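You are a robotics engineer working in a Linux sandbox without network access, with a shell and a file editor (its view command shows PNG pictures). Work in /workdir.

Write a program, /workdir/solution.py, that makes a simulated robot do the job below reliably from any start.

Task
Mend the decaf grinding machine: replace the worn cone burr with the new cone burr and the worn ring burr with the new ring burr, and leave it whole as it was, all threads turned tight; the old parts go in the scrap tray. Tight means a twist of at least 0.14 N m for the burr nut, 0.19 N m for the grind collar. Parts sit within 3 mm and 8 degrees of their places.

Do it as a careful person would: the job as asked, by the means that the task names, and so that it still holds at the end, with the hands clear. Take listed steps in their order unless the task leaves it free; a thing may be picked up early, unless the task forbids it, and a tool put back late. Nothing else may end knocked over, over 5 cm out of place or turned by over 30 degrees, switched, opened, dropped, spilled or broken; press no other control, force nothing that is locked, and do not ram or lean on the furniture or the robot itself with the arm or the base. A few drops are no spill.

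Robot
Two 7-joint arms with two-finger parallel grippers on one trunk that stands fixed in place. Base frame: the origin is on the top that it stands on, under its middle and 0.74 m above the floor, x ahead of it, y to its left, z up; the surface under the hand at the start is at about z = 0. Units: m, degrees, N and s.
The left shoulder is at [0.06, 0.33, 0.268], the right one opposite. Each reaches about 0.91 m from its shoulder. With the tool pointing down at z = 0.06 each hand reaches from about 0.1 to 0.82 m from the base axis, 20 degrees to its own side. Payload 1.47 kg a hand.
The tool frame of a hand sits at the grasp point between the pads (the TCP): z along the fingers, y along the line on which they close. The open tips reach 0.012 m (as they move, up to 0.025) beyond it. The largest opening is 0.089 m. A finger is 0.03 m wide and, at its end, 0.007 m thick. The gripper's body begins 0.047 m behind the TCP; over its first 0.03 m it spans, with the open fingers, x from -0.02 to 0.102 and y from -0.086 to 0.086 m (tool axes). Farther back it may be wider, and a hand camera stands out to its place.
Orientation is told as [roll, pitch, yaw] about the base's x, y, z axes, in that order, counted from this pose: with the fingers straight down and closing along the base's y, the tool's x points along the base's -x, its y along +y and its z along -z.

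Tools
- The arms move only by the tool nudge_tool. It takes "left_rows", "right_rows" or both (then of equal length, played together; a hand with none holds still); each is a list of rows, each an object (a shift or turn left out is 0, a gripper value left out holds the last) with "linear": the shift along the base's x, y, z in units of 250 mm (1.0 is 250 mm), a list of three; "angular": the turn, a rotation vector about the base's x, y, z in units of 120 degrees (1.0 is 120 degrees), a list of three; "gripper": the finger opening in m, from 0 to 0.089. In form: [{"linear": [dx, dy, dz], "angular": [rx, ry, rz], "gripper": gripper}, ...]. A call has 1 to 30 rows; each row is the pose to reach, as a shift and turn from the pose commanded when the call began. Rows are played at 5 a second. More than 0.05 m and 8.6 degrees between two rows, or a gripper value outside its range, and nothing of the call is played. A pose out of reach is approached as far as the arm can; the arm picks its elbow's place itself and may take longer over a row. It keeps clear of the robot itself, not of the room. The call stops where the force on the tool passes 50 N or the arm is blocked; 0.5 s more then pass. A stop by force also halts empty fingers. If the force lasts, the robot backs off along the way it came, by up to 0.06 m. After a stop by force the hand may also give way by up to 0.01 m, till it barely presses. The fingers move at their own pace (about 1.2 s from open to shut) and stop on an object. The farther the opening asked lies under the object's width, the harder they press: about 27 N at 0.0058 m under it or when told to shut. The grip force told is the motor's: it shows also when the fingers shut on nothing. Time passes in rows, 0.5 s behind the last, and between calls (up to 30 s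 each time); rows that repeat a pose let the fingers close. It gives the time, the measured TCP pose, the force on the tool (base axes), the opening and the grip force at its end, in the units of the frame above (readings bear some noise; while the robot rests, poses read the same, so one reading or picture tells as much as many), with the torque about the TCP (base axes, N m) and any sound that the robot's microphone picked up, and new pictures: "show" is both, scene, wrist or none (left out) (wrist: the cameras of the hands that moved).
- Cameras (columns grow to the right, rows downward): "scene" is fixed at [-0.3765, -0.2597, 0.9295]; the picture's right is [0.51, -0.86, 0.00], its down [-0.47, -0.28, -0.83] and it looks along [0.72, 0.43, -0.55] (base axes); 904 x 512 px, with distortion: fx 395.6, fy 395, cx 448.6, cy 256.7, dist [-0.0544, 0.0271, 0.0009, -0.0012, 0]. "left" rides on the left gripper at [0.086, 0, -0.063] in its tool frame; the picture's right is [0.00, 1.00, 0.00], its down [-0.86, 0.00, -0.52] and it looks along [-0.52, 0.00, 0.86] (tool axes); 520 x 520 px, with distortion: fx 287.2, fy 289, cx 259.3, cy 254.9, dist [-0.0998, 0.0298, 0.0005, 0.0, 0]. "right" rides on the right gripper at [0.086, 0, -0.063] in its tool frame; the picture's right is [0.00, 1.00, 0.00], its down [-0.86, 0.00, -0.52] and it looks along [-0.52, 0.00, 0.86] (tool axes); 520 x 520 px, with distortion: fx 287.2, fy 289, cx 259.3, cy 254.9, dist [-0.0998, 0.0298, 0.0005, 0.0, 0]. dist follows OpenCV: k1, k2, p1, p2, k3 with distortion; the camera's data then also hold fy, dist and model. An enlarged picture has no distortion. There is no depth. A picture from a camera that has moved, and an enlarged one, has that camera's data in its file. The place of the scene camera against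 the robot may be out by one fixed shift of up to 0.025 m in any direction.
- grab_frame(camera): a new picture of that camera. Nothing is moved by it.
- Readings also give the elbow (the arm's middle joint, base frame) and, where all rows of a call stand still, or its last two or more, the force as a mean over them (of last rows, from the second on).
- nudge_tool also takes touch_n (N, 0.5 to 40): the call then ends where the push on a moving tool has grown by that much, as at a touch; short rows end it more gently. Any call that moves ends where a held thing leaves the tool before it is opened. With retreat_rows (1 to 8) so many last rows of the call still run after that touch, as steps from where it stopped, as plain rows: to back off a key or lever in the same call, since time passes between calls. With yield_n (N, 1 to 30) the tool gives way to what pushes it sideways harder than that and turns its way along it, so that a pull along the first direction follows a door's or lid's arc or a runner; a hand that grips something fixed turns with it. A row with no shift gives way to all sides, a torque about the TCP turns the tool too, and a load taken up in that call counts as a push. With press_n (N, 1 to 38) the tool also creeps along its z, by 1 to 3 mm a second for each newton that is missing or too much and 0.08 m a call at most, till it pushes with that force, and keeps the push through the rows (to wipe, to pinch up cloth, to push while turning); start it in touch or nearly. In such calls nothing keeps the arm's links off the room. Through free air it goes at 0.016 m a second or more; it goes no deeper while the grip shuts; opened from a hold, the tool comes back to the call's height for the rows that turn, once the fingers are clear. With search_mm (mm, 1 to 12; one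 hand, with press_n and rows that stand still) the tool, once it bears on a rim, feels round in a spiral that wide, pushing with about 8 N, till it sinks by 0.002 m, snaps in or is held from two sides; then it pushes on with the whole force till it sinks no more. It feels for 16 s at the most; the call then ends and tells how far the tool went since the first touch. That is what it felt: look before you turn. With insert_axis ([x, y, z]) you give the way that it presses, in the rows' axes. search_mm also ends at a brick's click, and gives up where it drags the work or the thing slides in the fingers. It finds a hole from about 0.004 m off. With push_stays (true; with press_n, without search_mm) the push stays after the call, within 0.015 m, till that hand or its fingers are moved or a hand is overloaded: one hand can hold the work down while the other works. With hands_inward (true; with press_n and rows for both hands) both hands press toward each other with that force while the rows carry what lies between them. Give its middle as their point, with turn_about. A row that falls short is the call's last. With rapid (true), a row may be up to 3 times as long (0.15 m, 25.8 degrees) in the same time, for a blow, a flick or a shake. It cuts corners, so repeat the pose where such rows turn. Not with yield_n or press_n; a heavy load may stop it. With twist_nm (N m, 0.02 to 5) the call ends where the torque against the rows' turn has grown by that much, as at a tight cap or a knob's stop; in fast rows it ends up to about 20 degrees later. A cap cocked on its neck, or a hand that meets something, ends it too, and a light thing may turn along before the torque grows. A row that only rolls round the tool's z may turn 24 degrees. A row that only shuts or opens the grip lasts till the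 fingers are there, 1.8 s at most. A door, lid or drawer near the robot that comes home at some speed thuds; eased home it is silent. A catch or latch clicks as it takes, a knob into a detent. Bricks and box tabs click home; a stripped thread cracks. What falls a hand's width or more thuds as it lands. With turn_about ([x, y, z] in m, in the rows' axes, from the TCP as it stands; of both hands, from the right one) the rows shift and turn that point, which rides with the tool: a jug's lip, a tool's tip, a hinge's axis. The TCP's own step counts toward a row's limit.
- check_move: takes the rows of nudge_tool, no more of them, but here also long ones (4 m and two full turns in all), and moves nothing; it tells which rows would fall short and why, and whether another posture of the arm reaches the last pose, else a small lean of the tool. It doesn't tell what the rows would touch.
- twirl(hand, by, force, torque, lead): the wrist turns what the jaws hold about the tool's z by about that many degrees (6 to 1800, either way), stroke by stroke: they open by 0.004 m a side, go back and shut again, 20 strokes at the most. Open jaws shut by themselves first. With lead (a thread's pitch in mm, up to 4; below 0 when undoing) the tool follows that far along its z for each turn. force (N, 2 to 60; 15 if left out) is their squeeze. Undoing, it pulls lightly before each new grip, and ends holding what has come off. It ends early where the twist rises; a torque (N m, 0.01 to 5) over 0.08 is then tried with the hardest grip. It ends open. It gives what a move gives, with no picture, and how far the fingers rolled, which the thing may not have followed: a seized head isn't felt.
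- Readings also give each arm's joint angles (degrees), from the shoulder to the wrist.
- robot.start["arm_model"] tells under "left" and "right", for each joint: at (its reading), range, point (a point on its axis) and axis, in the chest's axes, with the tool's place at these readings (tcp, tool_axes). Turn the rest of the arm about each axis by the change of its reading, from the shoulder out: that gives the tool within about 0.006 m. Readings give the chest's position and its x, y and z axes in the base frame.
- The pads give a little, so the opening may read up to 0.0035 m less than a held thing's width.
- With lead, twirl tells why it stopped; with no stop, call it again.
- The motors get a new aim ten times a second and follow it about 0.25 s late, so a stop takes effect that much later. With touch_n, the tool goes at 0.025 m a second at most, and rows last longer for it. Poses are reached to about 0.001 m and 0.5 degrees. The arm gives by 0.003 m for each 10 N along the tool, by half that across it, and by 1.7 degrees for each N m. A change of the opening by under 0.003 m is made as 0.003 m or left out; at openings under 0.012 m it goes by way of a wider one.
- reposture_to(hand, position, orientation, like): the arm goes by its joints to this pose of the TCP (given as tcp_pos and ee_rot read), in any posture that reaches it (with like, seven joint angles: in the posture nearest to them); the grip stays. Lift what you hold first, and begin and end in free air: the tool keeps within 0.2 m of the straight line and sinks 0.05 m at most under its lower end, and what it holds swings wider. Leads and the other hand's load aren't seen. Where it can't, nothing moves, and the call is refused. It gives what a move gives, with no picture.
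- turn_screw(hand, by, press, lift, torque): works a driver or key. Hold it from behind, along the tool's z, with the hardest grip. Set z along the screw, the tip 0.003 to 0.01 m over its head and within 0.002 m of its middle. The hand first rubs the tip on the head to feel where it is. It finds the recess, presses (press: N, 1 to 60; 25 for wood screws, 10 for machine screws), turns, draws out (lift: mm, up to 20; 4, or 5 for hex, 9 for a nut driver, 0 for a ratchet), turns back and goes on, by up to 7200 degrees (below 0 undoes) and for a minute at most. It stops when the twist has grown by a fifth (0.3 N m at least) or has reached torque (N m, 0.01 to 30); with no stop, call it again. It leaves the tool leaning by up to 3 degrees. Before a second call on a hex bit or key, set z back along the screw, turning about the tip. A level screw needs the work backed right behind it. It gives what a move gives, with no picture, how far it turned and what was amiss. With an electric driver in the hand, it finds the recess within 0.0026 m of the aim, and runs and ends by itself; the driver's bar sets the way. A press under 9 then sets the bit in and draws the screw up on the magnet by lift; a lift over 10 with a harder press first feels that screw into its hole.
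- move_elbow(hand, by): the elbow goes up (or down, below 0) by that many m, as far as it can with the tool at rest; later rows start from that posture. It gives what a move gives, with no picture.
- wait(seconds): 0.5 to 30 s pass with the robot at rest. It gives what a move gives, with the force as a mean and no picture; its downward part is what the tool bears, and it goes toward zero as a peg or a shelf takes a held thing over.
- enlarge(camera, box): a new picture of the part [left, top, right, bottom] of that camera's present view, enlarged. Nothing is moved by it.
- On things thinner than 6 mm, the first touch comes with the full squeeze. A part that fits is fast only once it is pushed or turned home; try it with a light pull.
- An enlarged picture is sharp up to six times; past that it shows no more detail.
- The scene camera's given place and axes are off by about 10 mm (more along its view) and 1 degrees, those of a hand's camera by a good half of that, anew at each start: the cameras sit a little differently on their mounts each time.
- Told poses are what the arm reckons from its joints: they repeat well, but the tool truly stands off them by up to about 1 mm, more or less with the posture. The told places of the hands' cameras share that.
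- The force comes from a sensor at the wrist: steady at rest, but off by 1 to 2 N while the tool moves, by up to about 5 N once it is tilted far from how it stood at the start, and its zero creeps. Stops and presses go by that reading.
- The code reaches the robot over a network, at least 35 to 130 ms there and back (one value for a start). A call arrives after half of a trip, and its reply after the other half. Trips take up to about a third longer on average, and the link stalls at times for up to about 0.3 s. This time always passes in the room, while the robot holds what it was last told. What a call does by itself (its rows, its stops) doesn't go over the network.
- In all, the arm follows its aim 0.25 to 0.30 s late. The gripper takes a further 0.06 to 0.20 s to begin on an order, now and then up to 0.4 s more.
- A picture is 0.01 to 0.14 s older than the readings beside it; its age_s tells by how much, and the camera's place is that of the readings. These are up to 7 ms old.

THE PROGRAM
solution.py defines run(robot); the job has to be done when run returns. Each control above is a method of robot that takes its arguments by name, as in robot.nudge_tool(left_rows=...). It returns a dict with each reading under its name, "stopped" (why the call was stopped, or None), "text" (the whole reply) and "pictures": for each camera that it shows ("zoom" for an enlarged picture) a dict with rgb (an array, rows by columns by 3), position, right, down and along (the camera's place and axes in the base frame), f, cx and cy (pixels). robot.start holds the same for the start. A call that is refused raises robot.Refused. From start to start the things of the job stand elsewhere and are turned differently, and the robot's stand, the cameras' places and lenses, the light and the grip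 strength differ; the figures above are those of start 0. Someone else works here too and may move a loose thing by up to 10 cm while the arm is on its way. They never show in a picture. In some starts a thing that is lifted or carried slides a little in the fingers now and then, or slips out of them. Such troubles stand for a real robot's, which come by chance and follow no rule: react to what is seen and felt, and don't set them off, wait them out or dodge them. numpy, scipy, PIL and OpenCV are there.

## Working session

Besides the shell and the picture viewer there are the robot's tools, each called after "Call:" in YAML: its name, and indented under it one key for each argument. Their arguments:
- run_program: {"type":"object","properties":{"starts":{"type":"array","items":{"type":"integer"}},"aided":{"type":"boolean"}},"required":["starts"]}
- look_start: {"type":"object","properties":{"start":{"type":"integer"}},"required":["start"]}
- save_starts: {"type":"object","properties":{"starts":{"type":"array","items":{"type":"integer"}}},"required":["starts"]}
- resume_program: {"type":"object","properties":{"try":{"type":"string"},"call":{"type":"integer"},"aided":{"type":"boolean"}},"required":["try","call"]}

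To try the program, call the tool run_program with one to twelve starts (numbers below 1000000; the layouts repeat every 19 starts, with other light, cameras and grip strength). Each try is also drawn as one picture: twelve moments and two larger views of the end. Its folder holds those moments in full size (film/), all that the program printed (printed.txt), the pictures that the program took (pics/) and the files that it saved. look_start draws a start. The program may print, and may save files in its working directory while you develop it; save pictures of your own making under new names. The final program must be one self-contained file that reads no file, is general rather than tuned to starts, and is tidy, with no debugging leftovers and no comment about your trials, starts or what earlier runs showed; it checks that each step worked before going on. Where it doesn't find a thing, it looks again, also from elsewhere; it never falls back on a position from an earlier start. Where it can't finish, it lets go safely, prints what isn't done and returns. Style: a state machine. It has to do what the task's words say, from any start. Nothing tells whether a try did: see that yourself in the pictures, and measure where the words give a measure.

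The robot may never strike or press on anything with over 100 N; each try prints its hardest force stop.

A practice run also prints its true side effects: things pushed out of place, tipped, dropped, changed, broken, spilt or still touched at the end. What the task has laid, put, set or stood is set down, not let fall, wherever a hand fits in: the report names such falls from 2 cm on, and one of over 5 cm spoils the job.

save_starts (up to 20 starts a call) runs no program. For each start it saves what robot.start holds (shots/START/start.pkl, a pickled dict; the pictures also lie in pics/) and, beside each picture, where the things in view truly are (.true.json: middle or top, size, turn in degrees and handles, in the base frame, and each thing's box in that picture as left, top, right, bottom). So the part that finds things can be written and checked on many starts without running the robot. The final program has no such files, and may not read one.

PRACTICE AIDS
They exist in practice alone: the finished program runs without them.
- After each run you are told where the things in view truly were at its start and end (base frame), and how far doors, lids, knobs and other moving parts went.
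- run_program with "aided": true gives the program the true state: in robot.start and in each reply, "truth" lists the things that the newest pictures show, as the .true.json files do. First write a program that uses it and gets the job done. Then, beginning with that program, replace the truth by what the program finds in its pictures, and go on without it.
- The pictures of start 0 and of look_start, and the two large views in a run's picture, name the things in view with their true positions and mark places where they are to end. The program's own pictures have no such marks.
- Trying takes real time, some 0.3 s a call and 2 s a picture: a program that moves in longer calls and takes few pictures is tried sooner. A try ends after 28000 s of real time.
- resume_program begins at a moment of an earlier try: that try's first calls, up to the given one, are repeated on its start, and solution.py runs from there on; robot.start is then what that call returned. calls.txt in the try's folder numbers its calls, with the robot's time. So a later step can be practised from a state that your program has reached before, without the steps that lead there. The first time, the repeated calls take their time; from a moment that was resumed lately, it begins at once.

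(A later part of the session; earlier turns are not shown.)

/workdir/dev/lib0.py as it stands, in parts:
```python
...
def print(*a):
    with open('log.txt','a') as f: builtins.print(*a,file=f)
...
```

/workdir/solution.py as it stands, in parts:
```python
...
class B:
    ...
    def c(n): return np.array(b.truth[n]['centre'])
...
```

```bash
cd /workdir; ls; ls runs dev tmp; cat dev/lib0.py; cat dev/mont.py; cat dev/e2.py
```

```text
dev
pics
runs
shots
solution.py
start0
tmp
dev:
e1.py
e2.py
lib0.py
mont.py

runs:
002_start0
003_start0
004_start0
005_start0
006_start0
007_start0
008_start0
009_start0
010_start0
011_start0
012_start0
013_start0
014_start0
015_start0
016_start0
017_start0
018_start0
018_start1
018_start2
018_start3
018_start4
018_start5
018_start6
018_start7

tmp:
a.png
all_left.png
all_right.png
all_scene.png
import numpy as np, cv2, json, builtins
from scipy.spatial.transform import Rotation as Rot
def print(*a):
    with open('log.txt','a') as f: builtins.print(*a,file=f)
R0=np.diag([-1.,1,-1]); SH={'left':np.array([0.06,0.33]),'right':np.array([0.06,-0.33])}; SG={'left':1,'right':-1}
at=lambda xy,z:np.array([xy[0],xy[1],z])
class B:
    def __init__(s,robot):
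        s.r=robot; s.last=robot.start; s.truth={}
        if 'time_s' not in s.last: s.last=robot.wait(seconds=0.5)
        s.take(robot.start); s.cmd={}; s.sync('left'); s.sync('right')
    def az(s,h,p): d=np.array(p[:2])-SH[h]; return np.degrees(np.arctan2(d[1],d[0]))
    def sync(s,h):
        y=s.last[h+'_ee_rot'][2]; g=s.az(h,s.pos(h))+SG[h]*(180+s.last[h+'_joint angles'][6])
        s.cmd[h]=(s.pos(h),y+360*round((g-y)/360),np.array(s.last[h+'_ee_rot'][:2]))
    def call(s,name,h,**kw):
        r=s.take(getattr(s.r,name)(hand=h,**kw)); s.brief(h,name); s.sync(h); return r
    def take(s,r):
        if 'time_s' in r: s.last=r
        for t in (r.get('truth') or []): s.truth[t['name']]=t
        return r
    def pos(s,h): return np.array(s.last[h+'_tcp_pos'],float)
    def rot(s,h): return Rot.from_euler('xyz',s.last[h+'_ee_rot'],degrees=True)
    def brief(s,h,tag='',r=None):
        r=r or s.last
        std=('time_s','left_','right_','chest','stops so far')
        extra=[l[:150] for l in r['text'].split('\n') if not l.startswith(std) and 'joints allow' not in l and l!=r['stopped']]
        f=lambda v:' '.join(str(x) for x in v)
        if tag!='go' or extra or r['stopped']:
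            print(f"{tag} {h[0]} p={f(np.round(s.pos(h)*1000,1))} r={f(r[h+'_ee_rot'])} F={f(r[h+'_ft_force'])} T={f(r[h+'_wrist_torque'])} g={r[h+'_finger_gap']}/{r[h+'_finger_force']}",(r['stopped'] or '')[:110].replace('the force on the tool changed by as much as was asked; the commanded pose now lies on','touch'),*extra)
    def go(s,h,p=None,yaw=None,d=None,grip=None,step=0.04,astep=8,hold=0,tag='go',tilt=(0,0),**kw):
        p0,y0,t0=s.cmd[h]
        dp=np.zeros(3) if p is None else np.array(p)-p0
        if d is not None: dp=np.array(d,float)
        dy=0 if yaw is None else yaw-y0
        n=int(max(1,np.ceil(np.linalg.norm(dp)/step),np.ceil(abs(dy)/astep)))
        if n+hold>30 or abs(dy)>170:
            r=s.go(h,p0+dp/2,y0+dy/2,grip=grip,step=step,astep=astep,tilt=tilt,**{k:v for k,v in kw.items() if k!='show'})
            if r['stopped']: return r
            return s.go(h,p0+dp,y0+dy,grip=grip,step=step,astep=astep,hold=hold,tag=tag,tilt=tilt,**kw)
        rows=[]; r0=Rot.from_euler('xyz',[*t0,y0],degrees=True)
        if p is None and yaw is None: tilt=t0
        for i in list(range(1,n+1))+[n]*hold:
            rv=(Rot.from_euler('xyz',[*(t0+(np.array(tilt)-t0)*i/n),y0+dy*i/n],degrees=True)*r0.inv()).as_rotvec(degrees=True)
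            row={'linear':list(dp*i/n/0.25),'angular':list(rv/120)}
            if grip is not None: row['gripper']=grip
            rows.append(row)
        r=s.take(s.r.nudge_tool(**{h+'_rows':rows},**kw)); s.brief(h,tag)
        s.cmd[h]=(p0+dp,y0+dy,np.array(tilt,float))
        if r['stopped'] or 'press_n' in kw or 'yield_n' in kw or 'out of reach' in r['text']: s.sync(h)
        return r
    def proj(s,pic,P):
        v=np.array(P)-pic['position']; z=v@pic['along']; x=v@pic['right']/z; y=v@pic['down']/z
        k=pic.get('dist',[0]*5); r2=x*x+y*y; f=1+k[0]*r2+k[1]*r2*r2
        return np.array([pic['cx']+pic['f']*x*f,pic['cy']+pic.get('fy',pic['f'])*y*f]),z
    def zoom(s,h,P,size):
        R=s.rot(h).as_matrix()@R0
        pic={'position':s.pos(h)+R@[0.086,0,-0.063],'right':R@[0,1,0],'down':R@[-0.856,0,-0.517],'along':R@[-0.517,0,0.856],'f':287.2,'cx':259.3,'cy':254.9,'dist':[-0.0998,0.0298]}
        u,z=s.proj(pic,P); w=min(259,max(44,size/2/z*287))
        u=np.clip(u,w,520-w)
        return s.take(s.r.enlarge(camera=h,box=[int(u[0]-w),int(u[1]-w),int(u[0]+w),int(u[1]+w)]))
    def tr(s,*names):
        for n in names or s.truth:
            t=s.truth.get(n)
            if t: print('   T',n,t.get('centre'),t.get('yaw'),t.get('tilt'),t.get('foot_top_z'))
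import sys,cv2,glob,numpy as np
# mont.py run size cols pattern...
run=glob.glob(f'runs/{sys.argv[1]}*')[0]; size=int(sys.argv[2]); cols=int(sys.argv[3])
fs=[]
for p in sys.argv[4:]: fs+=sorted(glob.glob(f'{run}/pics/{p}*.png') or glob.glob(f'{run}/{p}*.png'))
ims=[]
for f in fs:
    im=cv2.imread(f); h,w=im.shape[:2]; k=size/max(h,w)
    im=cv2.resize(im,None,fx=k,fy=k,interpolation=cv2.INTER_AREA); c=np.zeros((size,size,3),np.uint8); c[:im.shape[0],:im.shape[1]]=im[:size,:size]
    cv2.putText(c,f.split('/')[-1][:-4],(3,14),0,0.5,(0,255,255),1); ims.append(c)
while len(ims)%cols: ims.append(ims[0]*0)
cv2.imwrite('tmp/a.png',np.vstack([np.hstack(ims[i:i+cols]) for i in range(0,len(ims),cols)]))
def run(robot):
    b=B(robot); h='left'
    b.go('right',p=[0.3,-0.35,0.42],yaw=-180,show='wrist')
    b.go(h,d=[0,0,0.48-b.pos(h)[2]])
    b.go(h,p=[0.22,0.2,0.45],yaw=180,show='wrist')
    b.go(h,p=[0.22,0.35,0.3],yaw=180,show='wrist'); b.tr('new cone burr','new ring burr','hopper lid','spares tray','scrap tray')
    def c(n): return np.array(b.truth[n]['centre'])
    for rep in range(3):
      for n,dz,op in (('new cone burr',0.029,0.045),('new ring burr',0.024,0.07)):
        if b.truth[n]['tilt']>10: continue
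        P=c(n); b.go(h,p=P+[0,0,0.1],grip=op,show='wrist')
        if np.linalg.norm(c(n)-P)>0.003: print('MOVED',n,P,c(n)); P=c(n); b.go(h,p=P+[0,0,0.1])
        b.go(h,p=P+[0,0,dz],step=0.02,show='wrist')
        if np.linalg.norm(c(n)-P)>0.003: print('MOVED2',n,P,c(n)); b.go(h,p=P+[0,0,0.1]); continue
        b.go(h,grip=0,hold=1)
        ok=True
        for Q in (P+[0,0,0.28],P+[0,-0.2,0.28],P+[0,0,0.28],P+[0,0,dz+0.012]):
            r=b.go(h,p=Q,step=0.03,show='wrist')
            if r['stopped']:
                print(r['time_s'],[l for l in r['text'].split('\n') if 'heard' in l]); robot.wait(seconds=2); b.go(h,p=[0.22,0.3,0.3],show='wrist'); b.tr(n); ok=False; break
            print('  ',n[4:8],np.round((c(n)-b.pos(h))*1000),b.truth[n]['tilt'],end='') if 0 else print('  ',n[4:8],np.round((c(n)-b.pos(h))*1000),b.truth[n]['tilt'])
        if ok:
            b.go(h,d=[0,0,-0.02],step=0.002,touch_n=2); b.go(h,grip=op,hold=1); b.go(h,p=P+[0,0,0.1],show='wrist')
    b.go(h,p=[0.22,0.3,0.3],show='wrist'); b.tr('new cone burr','new ring burr','hopper lid','spares tray','scrap tray')
```

View /workdir/start0/pics/000_scene.png

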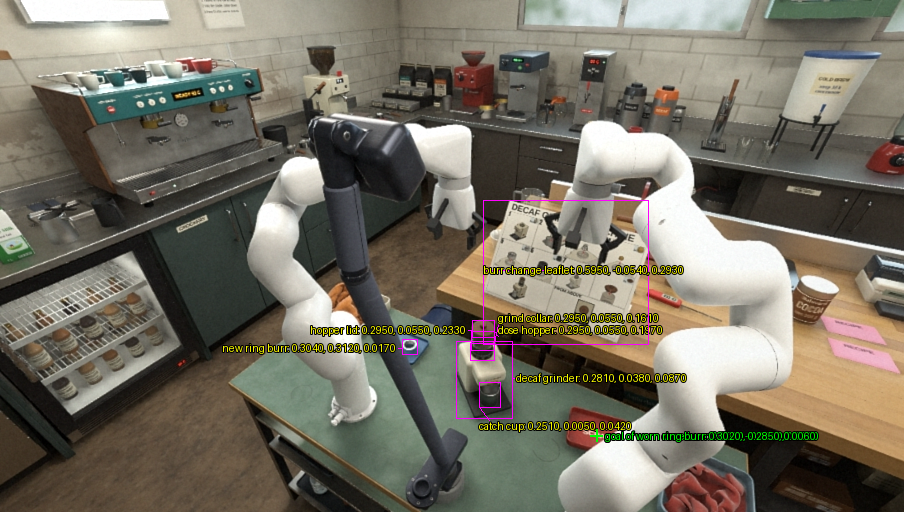

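```bash
cd /workdir; ls runs/018_start0/pics | grep png | head -60; cat runs/018_start0/pics/001*json | head -50; python3 -c "
import json,glob
for s in range(19):
    t={}
    for f in glob.glob(f'shots/{s}/pics/*.true.json'):
        d=json.load(open(f))
        d=d if isinstance(d,list) else d.get('things',d)
        for x in d: t[x['name']]=x
    g=lambda n:(t[n]['centre'][:2],round(t[n].get('yaw',0))) if n in t else None
    print(s,'lid',g('hopper lid'),'gr',g('decaf grinder'),'sp',g('spares tray'),'ring',g('new ring burr'),'scrap',g('scrap tray'))
"
```

```text
000_left.png
000_right.png
000_scene.png
002_right.png
006_left.png
008_left.png
009_left.png
010_left.png
013_left.png
014_left.png
016_left.png
017_left.png
021_left.png
022_left.png
023_left.png
026_left.png
027_left.png
029_left.png
030_left.png
034_left.png
035_left.png
036_left.png
039_left.png
040_left.png
042_left.png
043_left.png
047_left.png
049_left.png
050_left.png
052_left.png
054_left.png
055_left.png
057_left.png
061_left.png
062_left.png
063_left.png
066_left.png
067_left.png
069_left.png
070_left.png
074_left.png
075_left.png
076_left.png
079_left.png
080_left.png
081_left.png
083_left.png
086_left.png
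088_left.png
0 lid ([0.295, 0.055], -42) gr ([0.281, 0.038], -42) sp None ring ([0.304, 0.312], -87) scrap None
1 lid ([0.24, 0.195], -103) gr ([0.219, 0.2], -103) sp None ring ([0.301, 0.44], -90) scrap None
2 lid ([0.216, 0.134], -51) gr ([0.199, 0.12], -51) sp None ring ([0.251, 0.34], -90) scrap None
3 lid ([0.234, 0.157], -96) gr ([0.212, 0.159], -96) sp ([0.301, 0.37], -90) ring ([0.301, 0.34], -90) scrap None
4 lid ([0.236, 0.082], -126) gr ([0.219, 0.095], -126) sp None ring ([0.301, 0.39], -90) scrap None
5 lid ([0.271, -0.017], -103) gr ([0.249, -0.013], -103) sp None ring ([0.301, 0.24], -90) scrap None
6 lid ([0.177, 0.071], -81) gr ([0.155, 0.068], -81) sp None ring ([0.301, 0.34], -90) scrap None
7 lid ([0.285, 0.089], -106) gr ([0.264, 0.095], -106) sp None ring ([0.251, 0.29], -90) scrap None
8 lid ([0.212, -0.05], -73) gr ([0.191, -0.056], -73) sp None ring ([0.3, 0.324], -93) scrap ([0.301, -0.348], -96)
9 lid ([0.228, -0.007], -105) gr ([0.207, -0.002], -105) sp None ring ([0.303, 0.392], -91) scrap ([0.304, -0.222], -82)
10 lid ([0.236, -0.088], -124) gr ([0.218, -0.076], -124) sp None ring ([0.251, 0.29], -90) scrap None
11 lid ([0.151, 0.126], -111) gr ([0.131, 0.134], -111) sp ([0.301, 0.37], -90) ring ([0.301, 0.34], -90) scrap None
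12 lid ([0.305, 0.23], -87) gr ([0.283, 0.23], -87) sp None ring ([0.301, 0.39], -90) scrap None
13 lid ([0.171, -0.048], -95) gr ([0.149, -0.046], -95) sp None ring ([0.301, 0.34], -90) scrap None
14 lid ([0.214, 0.022], -140) gr ([0.2, 0.039], -140) sp None ring ([0.253, 0.292], -90) scrap None
15 lid ([0.243, 0.033], -131) gr ([0.226, 0.047], -131) sp None ring ([0.305, 0.333], -88) scrap None
16 lid ([0.29, -0.046], -54) gr ([0.272, -0.059], -54) sp None ring ([0.304, 0.291], -90) scrap ([0.301, -0.334], -81)
17 lid ([0.26, 0.081], -68) gr ([0.239, 0.073], -68) sp ([0.304, 0.34], -90) ring ([0.304, 0.31], -90) scrap None
18 lid ([0.291, -0.007], -107) gr ([0.27, 0.0], -107) sp None ring ([0.301, 0.371], -93) scrap Nonecat: 'runs/018_start0/pics/001*json': No such file or directory
```

```bash
cd /workdir; python3 - <<'E'
import cv2,glob,numpy as np
rows=[]
for s in range(0,8,2):
    fs=sorted(glob.glob(f'runs/018_start{s}/pics/*.png'))
    fs=[f for f in fs if 'scene' not in f and not f.split('/')[-1].startswith('000')][:4]
    rows.append(np.hstack([cv2.resize(cv2.imread(f),(400,400),interpolation=cv2.INTER_AREA) for f in fs]))
cv2.imwrite('tmp/a.png',np.vstack(rows))
E
```

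```text
(no output)
```

View /workdir/tmp/a.png

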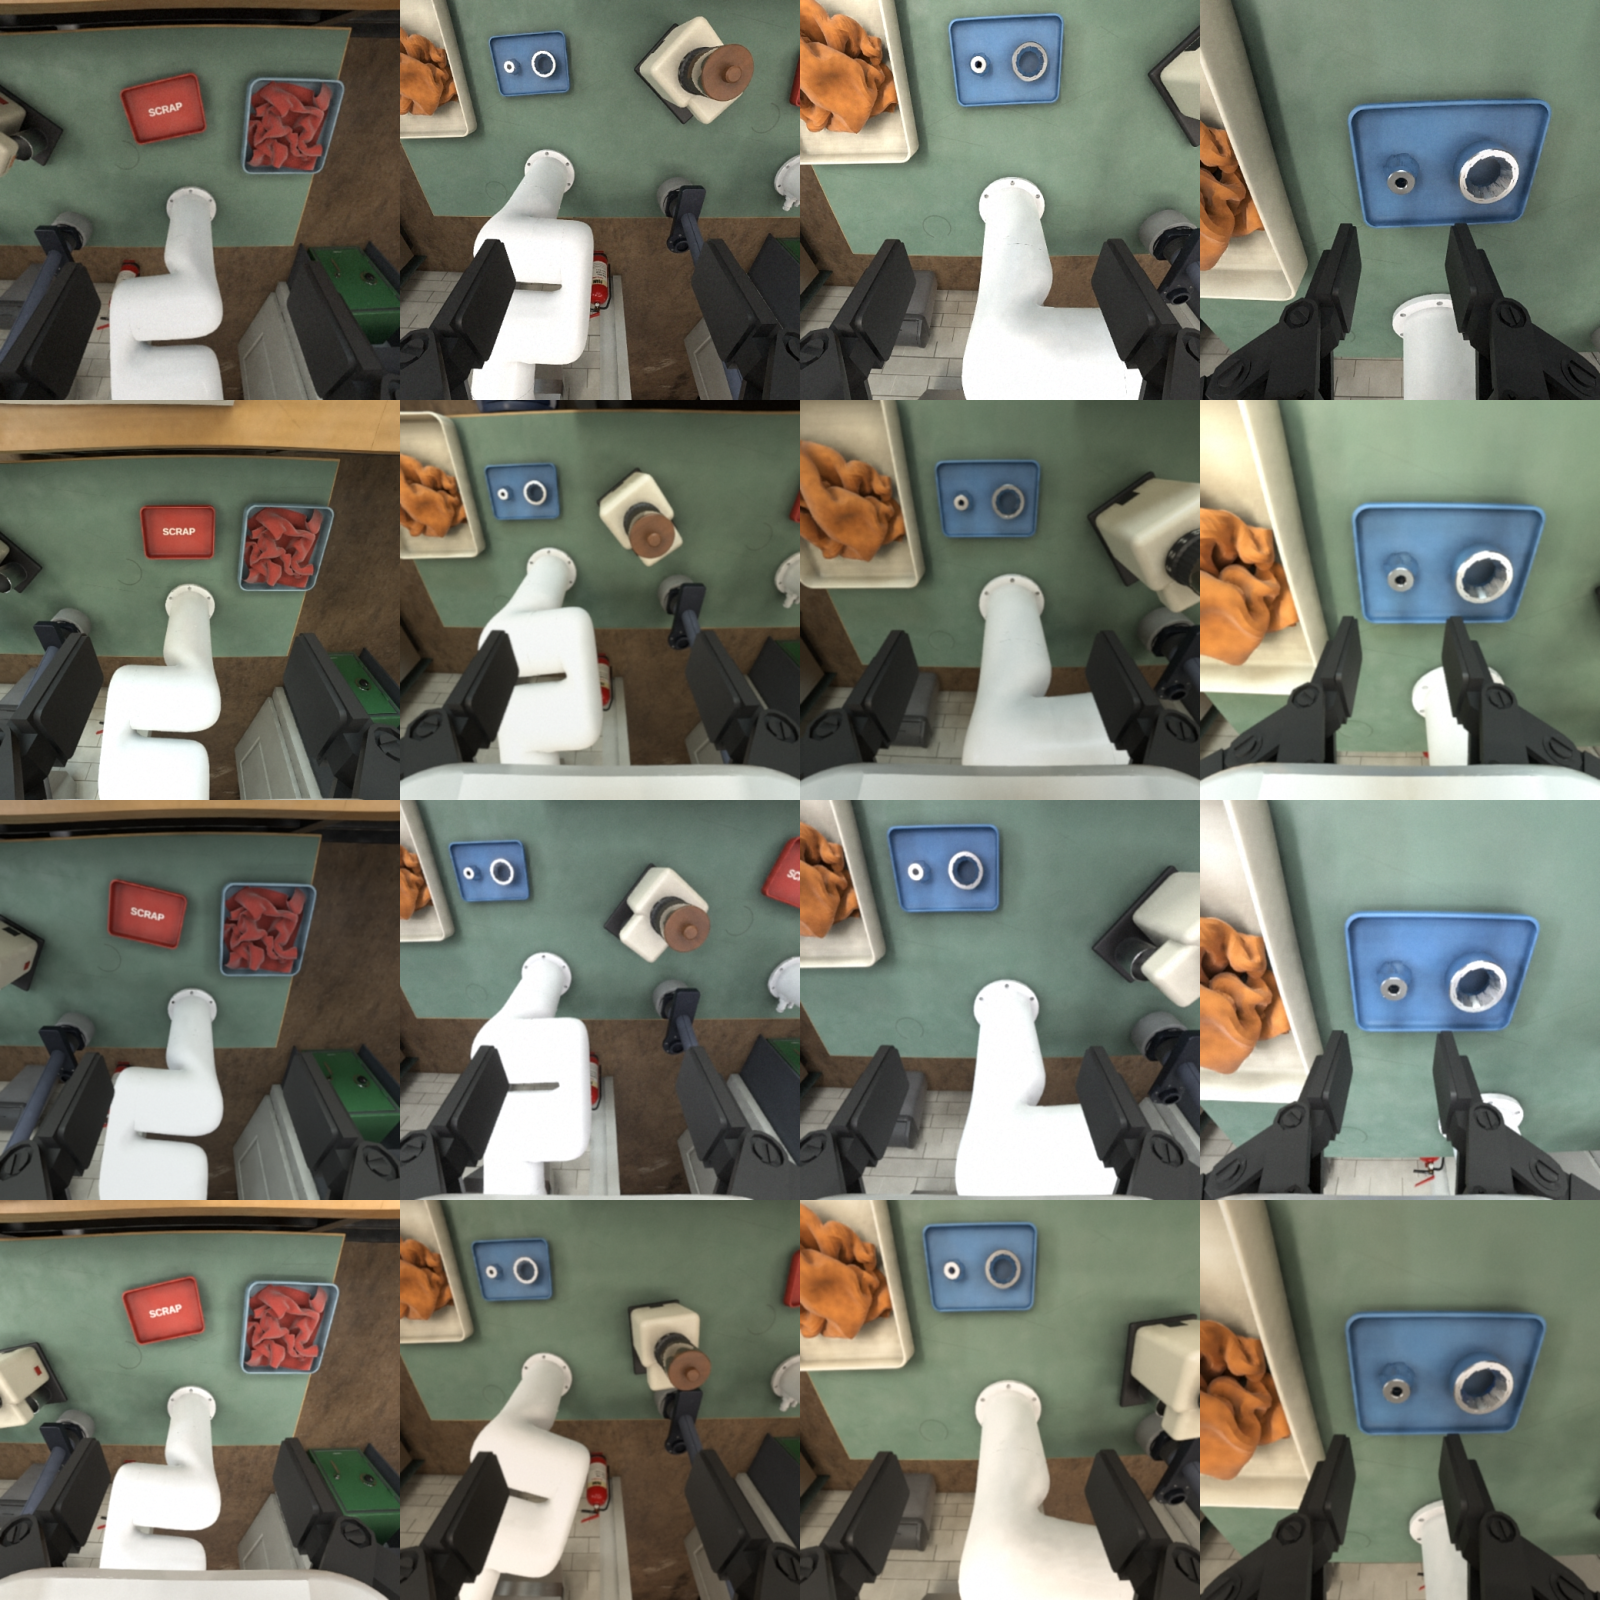

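```bash
cd /workdir; ls runs/018_start0/pics | head -8; ls runs/018_start0; cat runs/018_start0/pics/002_right.json 2>/dev/null; cat dev/e1.py | head -60; python3 - <<'E'
import json,glob
S={}
for s in range(19):
    for f in glob.glob(f'shots/{s}/pics/*.true.json'):
        d=json.load(open(f)); d=d if isinstance(d,list) else d.get('things',d)
        for x in d: S.setdefault(x['name'],set()).add((tuple(x.get('size',[])),tuple(x.get('foot_top_z',[]))))
for k,v in S.items(): print(k,len(v),list(v)[:3])
E
```

```text
000_left.json
000_left.png
000_right.json
000_right.png
000_scene.json
000_scene.png
002_right.json
002_right.png
calls.txt
film
film.png
log.txt
pics
printed.txt
solution.py
{"position": [0.3861, -0.3509, 0.4835], "right": [-0.0058, -1.0, -0.0049], "down": [-0.8559, 0.0025, 0.5171], "along": [-0.5171, 0.0071, -0.8559], "f": 287.2, "cx": 259.3, "cy": 254.9, "fy": 289.0, "dist": [-0.0998, 0.0298, 0.0005, 0.0, 0], "model": "radial", "age_s": 0.045}def run(robot):
    b=B(robot); A=np.array([0.2952,0.0546]); h='left'
    C=np.array([0.304,0.312])
    b.go(h,p=at(C,0.15),yaw=270,grip=0.07)
    b.go(h,p=at(C,0.036),step=0.02); b.zoom(h,at(C,0.028),0.07)
    b.go(h,grip=0.0,hold=2,tag='grip'); b.zoom(h,at(C,0.028),0.07)
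    if b.go(h,p=at(C,0.24),step=0.01,show='wrist')['stopped']: return
    b.zoom(h,at(C,0.23),0.07); b.tr('new ring burr')
    if b.go(h,p=at(A,0.24),step=0.01,yaw=180)['stopped']: return
    for off in ((0,0),(2,0),(3.5,0),(0,2),(0,3.5),(0,0)):
        P=A+np.array(off)/1000
        b.go(h,p=at(P,0.185),step=0.01)
        r=b.go(h,p=at(P,0.165),step=0.001,touch_n=3,tag=f'ins{off}',show='wrist'); b.tr('new ring burr','decaf grinder')
        if off!=(0,0) or 0: b.go(h,d=[0,0,0.185-b.pos(h)[2]],step=0.01)
    b.go(h,grip=0.07,hold=1)
    b.go(h,p=at(A,0.24),show='wrist'); b.zoom(h,at(A,0.16),0.07); b.tr('new ring burr','decaf grinder')
    C=np.array([0.3,0.22])
    b.go(h,p=at(C,0.26),yaw=225,grip=0.085)
    b.go(h,p=at(C,0.0295),step=0.02); b.zoom(h,at(C,0.036),0.09)
    b.go(h,grip=0.0,hold=2,tag='grip'); b.zoom(h,at(C,0.036),0.09)
    if b.go(h,p=at(C,0.24),step=0.01,show='wrist')['stopped']: return
    if b.go(h,p=at(A,0.24),step=0.01,yaw=270)['stopped']: return
    for off in ((0,0),(2,0),(3.5,0),(0,2),(0,3.5),(0,0)):
        P=A+np.array(off)/1000
        b.go(h,p=at(P,0.20),step=0.01)
        r=b.go(h,p=at(P,0.172),step=0.001,touch_n=3,tag=f'ins{off}',show='wrist'); b.tr('grind collar','decaf grinder')
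        if off!=(0,0): b.go(h,d=[0,0,0.2-b.pos(h)[2]],step=0.01)
    for y in (240,180,30):
        b.go(h,yaw=y,press_n=4,hold=2,tag='cw',show='wrist'); b.tr('grind collar')
    for k in range(10):
        r=b.call('twirl',h,by=720,force=30,lead=2,torque=0.25)
        b.take(robot.grab_frame(camera=h)); b.tr('grind collar','decaf grinder')
        if r['stopped']: break
decaf grinder 1 [((0.112, 0.164, 0.174), (0.0, 0.174))]
new cone burr 1 [((0.031, 0.031, 0.024), (0.006, 0.03))]
new ring burr 1 [((0.048, 0.048, 0.022), (0.006, 0.028))]
dose hopper 1 [((0.06, 0.06, 0.06), (0.167, 0.227))]
hopper lid 1 [((0.06, 0.06, 0.026), (0.22, 0.246))]
catch cup 1 [((0.055, 0.054, 0.056), (0.014, 0.07))]
grind collar 1 [((0.063, 0.063, 0.036), (0.143, 0.179))]
burr scrap tray 1 [((0.144, 0.104), ())]
burr change leaflet 1 [((0.42, 0.193, 0.265), (0.16, 0.425))]
cupping bowl 1 [((0.088, 0.084, 0.061), (0.16, 0.221))]
orange t-shirt 1 [((), ())]
laundry basket 1 [((0.22, 0.275, 0.045), (0.0, 0.045))]
spares tray 1 [((0.15, 0.11, 0.016), (0.0, 0.016))]
scrap tray 1 [((0.15, 0.11, 0.026), (0.0, 0.026))]
bench brush 1 [((0.17, 0.032, 0.014), (0.16, 0.174))]
probe thermometer 1 [((0.215, 0.032, 0.018), (0.16, 0.178))]
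```

```bash
cd /workdir; cat > dev/v.py <<'E'
import cv2,json,glob,numpy as np
def load(f):
    d=json.load(open(f[:-4]+'.json')); d['rgb']=cv2.imread(f)[...,::-1].copy(); d['file']=f
    return d
def proj(p,P):
    v=np.asarray(P)-p['position']; z=v@p['along']; x=v@p['right']/z; y=v@p['down']/z
    k=p.get('dist') or [0]*5; r2=x*x+y*y; f=1+k[0]*r2+k[1]*r2*r2
    u=p['cx']+p['f']*(x*f+2*k[2]*x*y); w=p['cy']+p.get('fy',p['f'])*(y*f+k[2]*(r2+2*y*y))
    bad=(z<0.01)|(r2>3)
    return np.where(bad,-1,u),np.where(bad,-1,w)
def plan(p,z,xs,ys):
    X,Y=np.meshgrid(xs,ys,indexing='ij'); u,v=proj(p,np.dstack([X,Y,X*0+z]))
    return cv2.remap(p['rgb'],u.astype('f4'),v.astype('f4'),cv2.INTER_LINEAR)
E
python3 - <<'E'
import sys; sys.path.insert(0,'/workdir/dev')
from v import *
xs=np.arange(0.6,-0.15,-0.002); ys=np.arange(0.8,-0.8,-0.002); out=[]
for s in range(8):
    fs=sorted(f for f in glob.glob(f'/workdir/runs/018_start{s}/pics/*.png') if '000_' not in f)[:2]
    a,b=[plan(load(f),0,xs,ys) for f in fs]
    im=np.where((ys>-0.12)[None,:,None],b,a).copy()
    for x in np.arange(0,0.6,0.1): i=int((0.6-x)/0.002); im[i,::4]=255
    for y in np.arange(-0.6,0.7,0.2): j=int((0.8-y)/0.002); im[::4,j]=255
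    out.append(im)
cv2.imwrite('/workdir/tmp/a.png',np.vstack([np.hstack(out[i:i+2]) for i in range(0,8,2)])[...,::-1])
E
```

```text
(no output)
```

View /workdir/tmp/a.png

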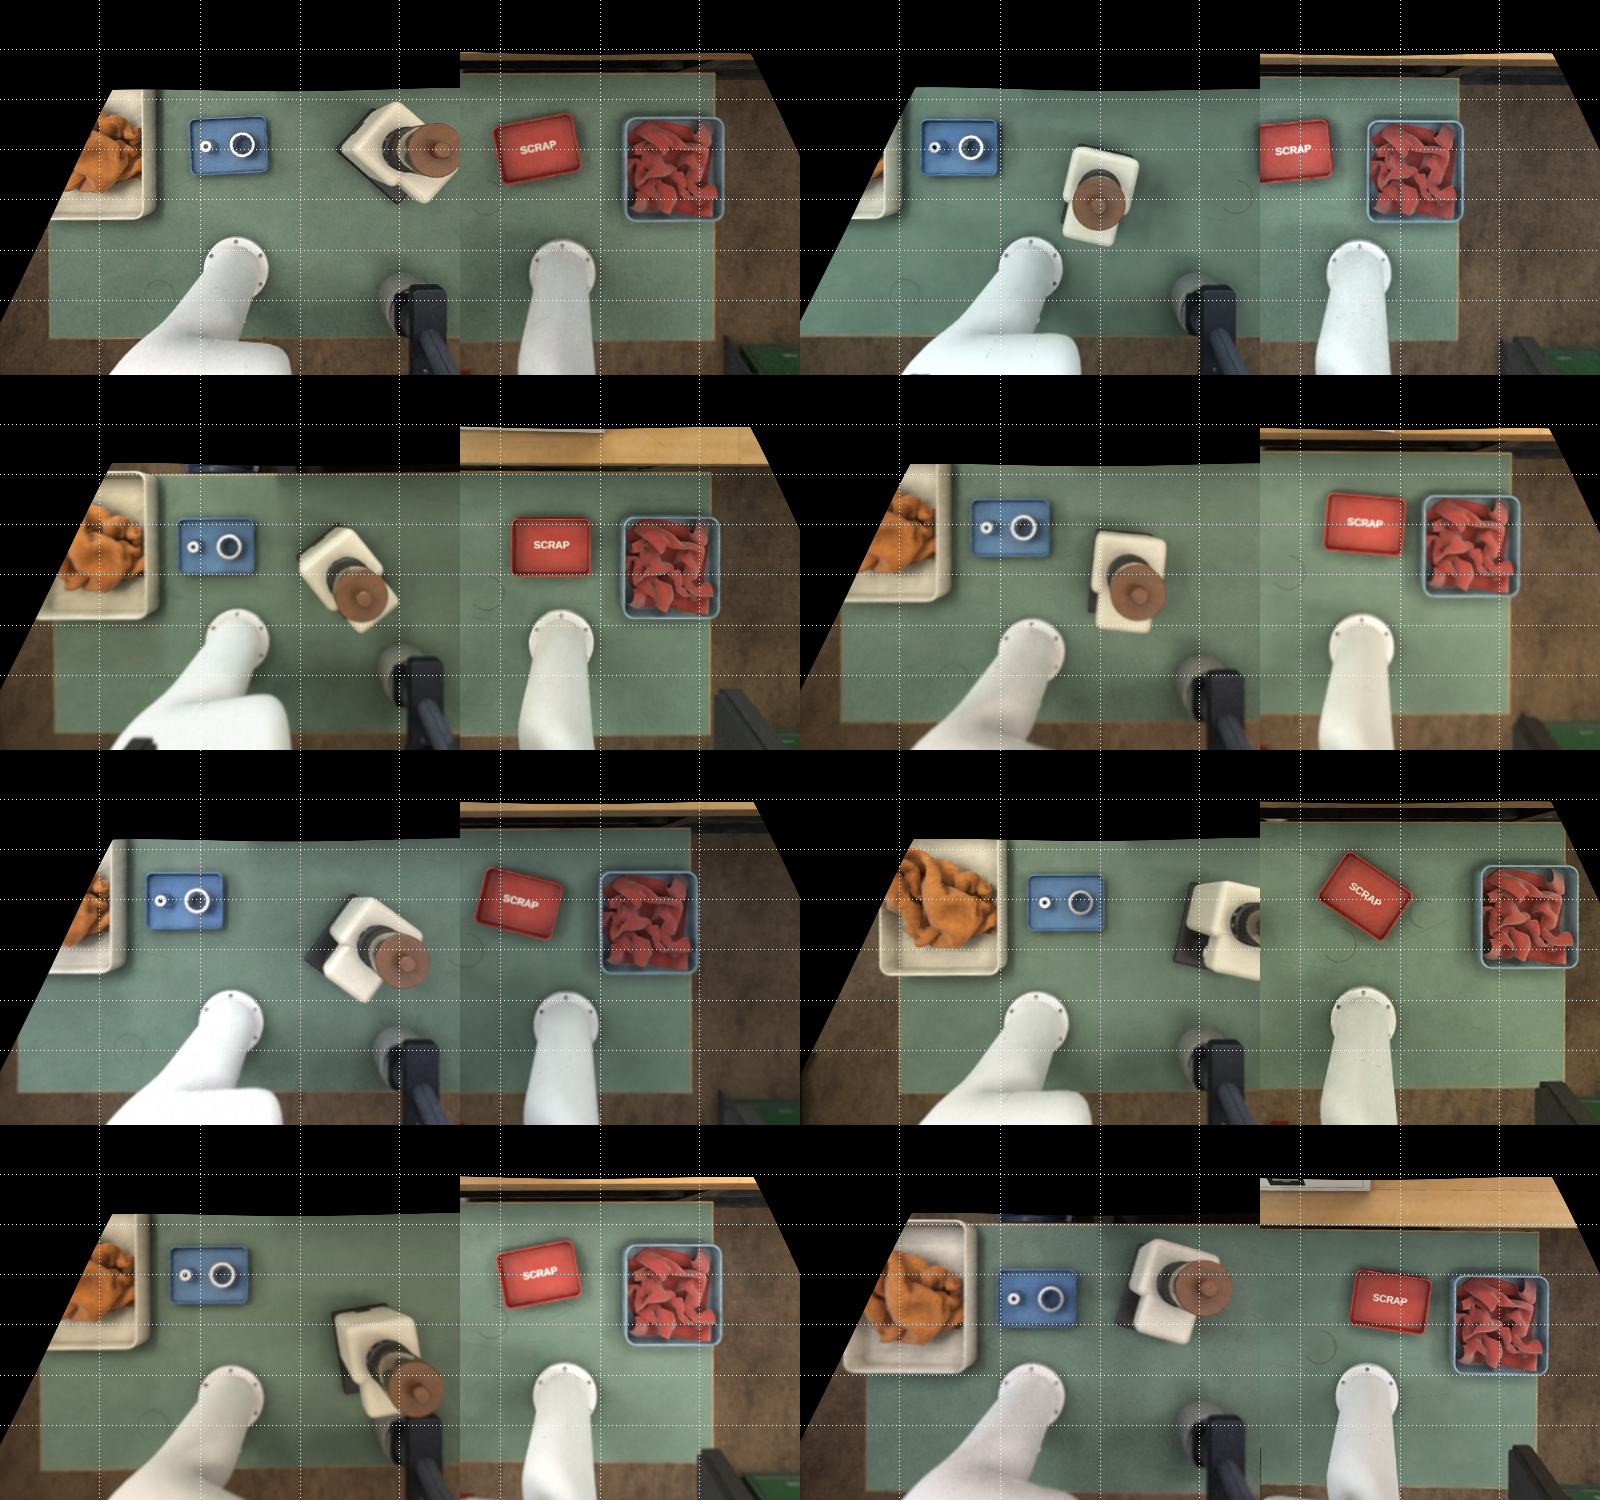

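```bash
cd /workdir; cat > dev/core0.py <<'E'
import numpy as np, cv2, builtins
from scipy.spatial.transform import Rotation
def log(*a):
    with open('log.txt','a') as f: builtins.print(*a,file=f)
SHOULDER={'left':np.array([0.06,0.33]),'right':np.array([0.06,-0.33])}
SIDE={'left':1,'right':-1}
def at(xy,z): return np.array([xy[0],xy[1],z],float)
def cam_side(yaw): return -np.array([np.cos(np.radians(yaw)),np.sin(np.radians(yaw))])
TRUTH={}
class Arm:
    def __init__(s,robot,side):
        s.robot,s.side=robot,side; s.take(robot.start)
    def take(s,r):
        if 'time_s' in r: s.reading=r
        for t in (r.get('truth') or []): TRUTH[t['name']]=t
        return r
    def read(s,k): return np.array(s.reading[f'{s.side}_{k}'],float)
    @property
    def pos(s): return s.read('tcp_pos')
    def bearing(s,p): d=np.array(p[:2])-SHOULDER[s.side]; return np.degrees(np.arctan2(d[1],d[0]))
    @property
    def yaw(s):
        y=s.read('ee_rot')[2]; g=s.bearing(s.pos)+SIDE[s.side]*(180+s.read('joint angles')[6])
        return y+360*round((g-y)/360)
    def move(s,pos=None,yaw=None,grip=None,step=0.04,hold=0,tag='',**kw):
        p0,y0,t0=s.pos,s.yaw,s.read('ee_rot')[:2]
        pos=p0 if pos is None else np.array(pos,float); yaw=y0 if yaw is None else yaw
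        dp,dy=pos-p0,yaw-y0
        n=int(max(1,np.ceil(np.linalg.norm(dp)/step),np.ceil(abs(dy)/8)))
        if n+hold>30 or abs(dy)>170:
            r=s.move(p0+dp/2,y0+dy/2,grip,step)
            return r if r['stopped'] else s.move(pos,yaw,grip,step,hold,tag,**kw)
        r0=Rotation.from_euler('xyz',[*t0,y0],degrees=True); rows=[]
        for i in [*range(1,n+1)]+[n]*hold:
            k=i/n; rv=(Rotation.from_euler('xyz',[*(t0*(1-k)),y0+dy*k],degrees=True)*r0.inv()).as_rotvec(degrees=True)
            rows.append({'linear':list(dp*k/0.25),'angular':list(rv/120),**({} if grip is None else {'gripper':grip})})
        r=s.take(s.robot.nudge_tool(**{s.side+'_rows':rows},**kw))
        std=('time_s','left_','right_','chest','stops so far','head pan')
        extra=[l[:150] for l in r['text'].split('\n') if not l.startswith(std) and 'joints allow' not in l]
        log(f"{r['time_s']:.0f} {tag} {s.side[0]} d={np.round(dp*1000,1)} {dy:.0f} err={np.round((s.pos-pos)*1000,1)} {s.read('ee_rot')[:2]} {s.yaw-yaw:.1f}",*extra)
        return r
    def zoom(s,P,rad):
        R=Rotation.from_euler('xyz',s.read('ee_rot'),degrees=True).as_matrix()@np.diag([-1.,1,-1])
        a=np.linspace(0,2*np.pi,16); Q=P+rad*np.c_[np.cos(a),np.sin(a),a*0]
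        v=(Q-s.pos)@R-[0.086,0,-0.063]; z=v@[-0.517,0,0.856]; x=v[:,1]/z; y=v@[-0.856,0,-0.517]/z; r2=x*x+y*y; f=1-0.0998*r2+0.0298*r2*r2
        u=np.c_[259.3+287.2*x*f,254.9+289*y*f]; c=(u.min(0)+u.max(0))/2; w=min(259,max(44,(u.max(0)-u.min(0)).max()/2)); c=np.clip(c,w,520-w)
        return s.take(s.robot.enlarge(camera=s.side,box=[int(c[0]-w),int(c[1]-w),int(c[0]+w),int(c[1]+w)]))
E
cat > dev/e3.py <<'E'
def run(robot):
    L,R=Arm(robot,'left'),Arm(robot,'right')
    idle={'left':[0.22,0.5,0.42],'right':[0.22,-0.45,0.42]}
    R.move([0.27,-0.22,0.48],-180,show='wrist'); L.move([0.27,0.25,0.48],180,show='wrist')
    A=np.array(TRUTH['hopper lid']['centre'][:2]); log('axis',A)
    for arm,other in ((R,L),(L,R)):
        other.move(idle[other.side]); sg=SIDE[arm.side]
        mid=arm.bearing(A)+sg*180
        for yaw,z,dx,dy in ((-120,0.49,0,0),(-120,0.36,0,0),(-40,0.36,0,0),(-40,0.36,0.02,0.03),(40,0.36,0.02,-0.03),(40,0.36,0,0),(120,0.36,0,0),(120,0.49,0,0),(0,0.49,0,0),(0,0.49,0.03,0.08),(0,0.49,0.03,-0.08),(0,0.36,0.086,0),(0,0.29,0.086,0)):
            u=cam_side(mid+yaw); p=at(A-(0.086-dx)*u+dy*np.array([-u[1],u[0]]),z)
            arm.move(p,mid+yaw,tag='cal')
            if dx==0.086: arm.move(p,mid+yaw,tag='fix'); arm.move(p,mid+yaw,tag='fix')
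            arm.zoom(at(A,0.235),0.046)
        arm.move(at(A,0.4),show='wrist')
    for n,rad in (('new ring burr',0.036),('new cone burr',0.028)):
        P=np.array(TRUTH[n]['centre'][:2]); log(n,P)
        for yaw in (90,180,270):
            L.move(at(P-0.086*cam_side(yaw),0.3),yaw); L.zoom(at(P,0.028),rad)
            if np.linalg.norm(P-0.086*cam_side(yaw)-A)>0.2 and np.linalg.norm(P-A)>0.22:
                L.move(at(P-0.086*cam_side(yaw),0.15),yaw); L.zoom(at(P,0.028),rad); L.move(at(L.pos,0.3))
E
cat dev/core0.py dev/e3.py > solution.py
```

```text
(no output)
```

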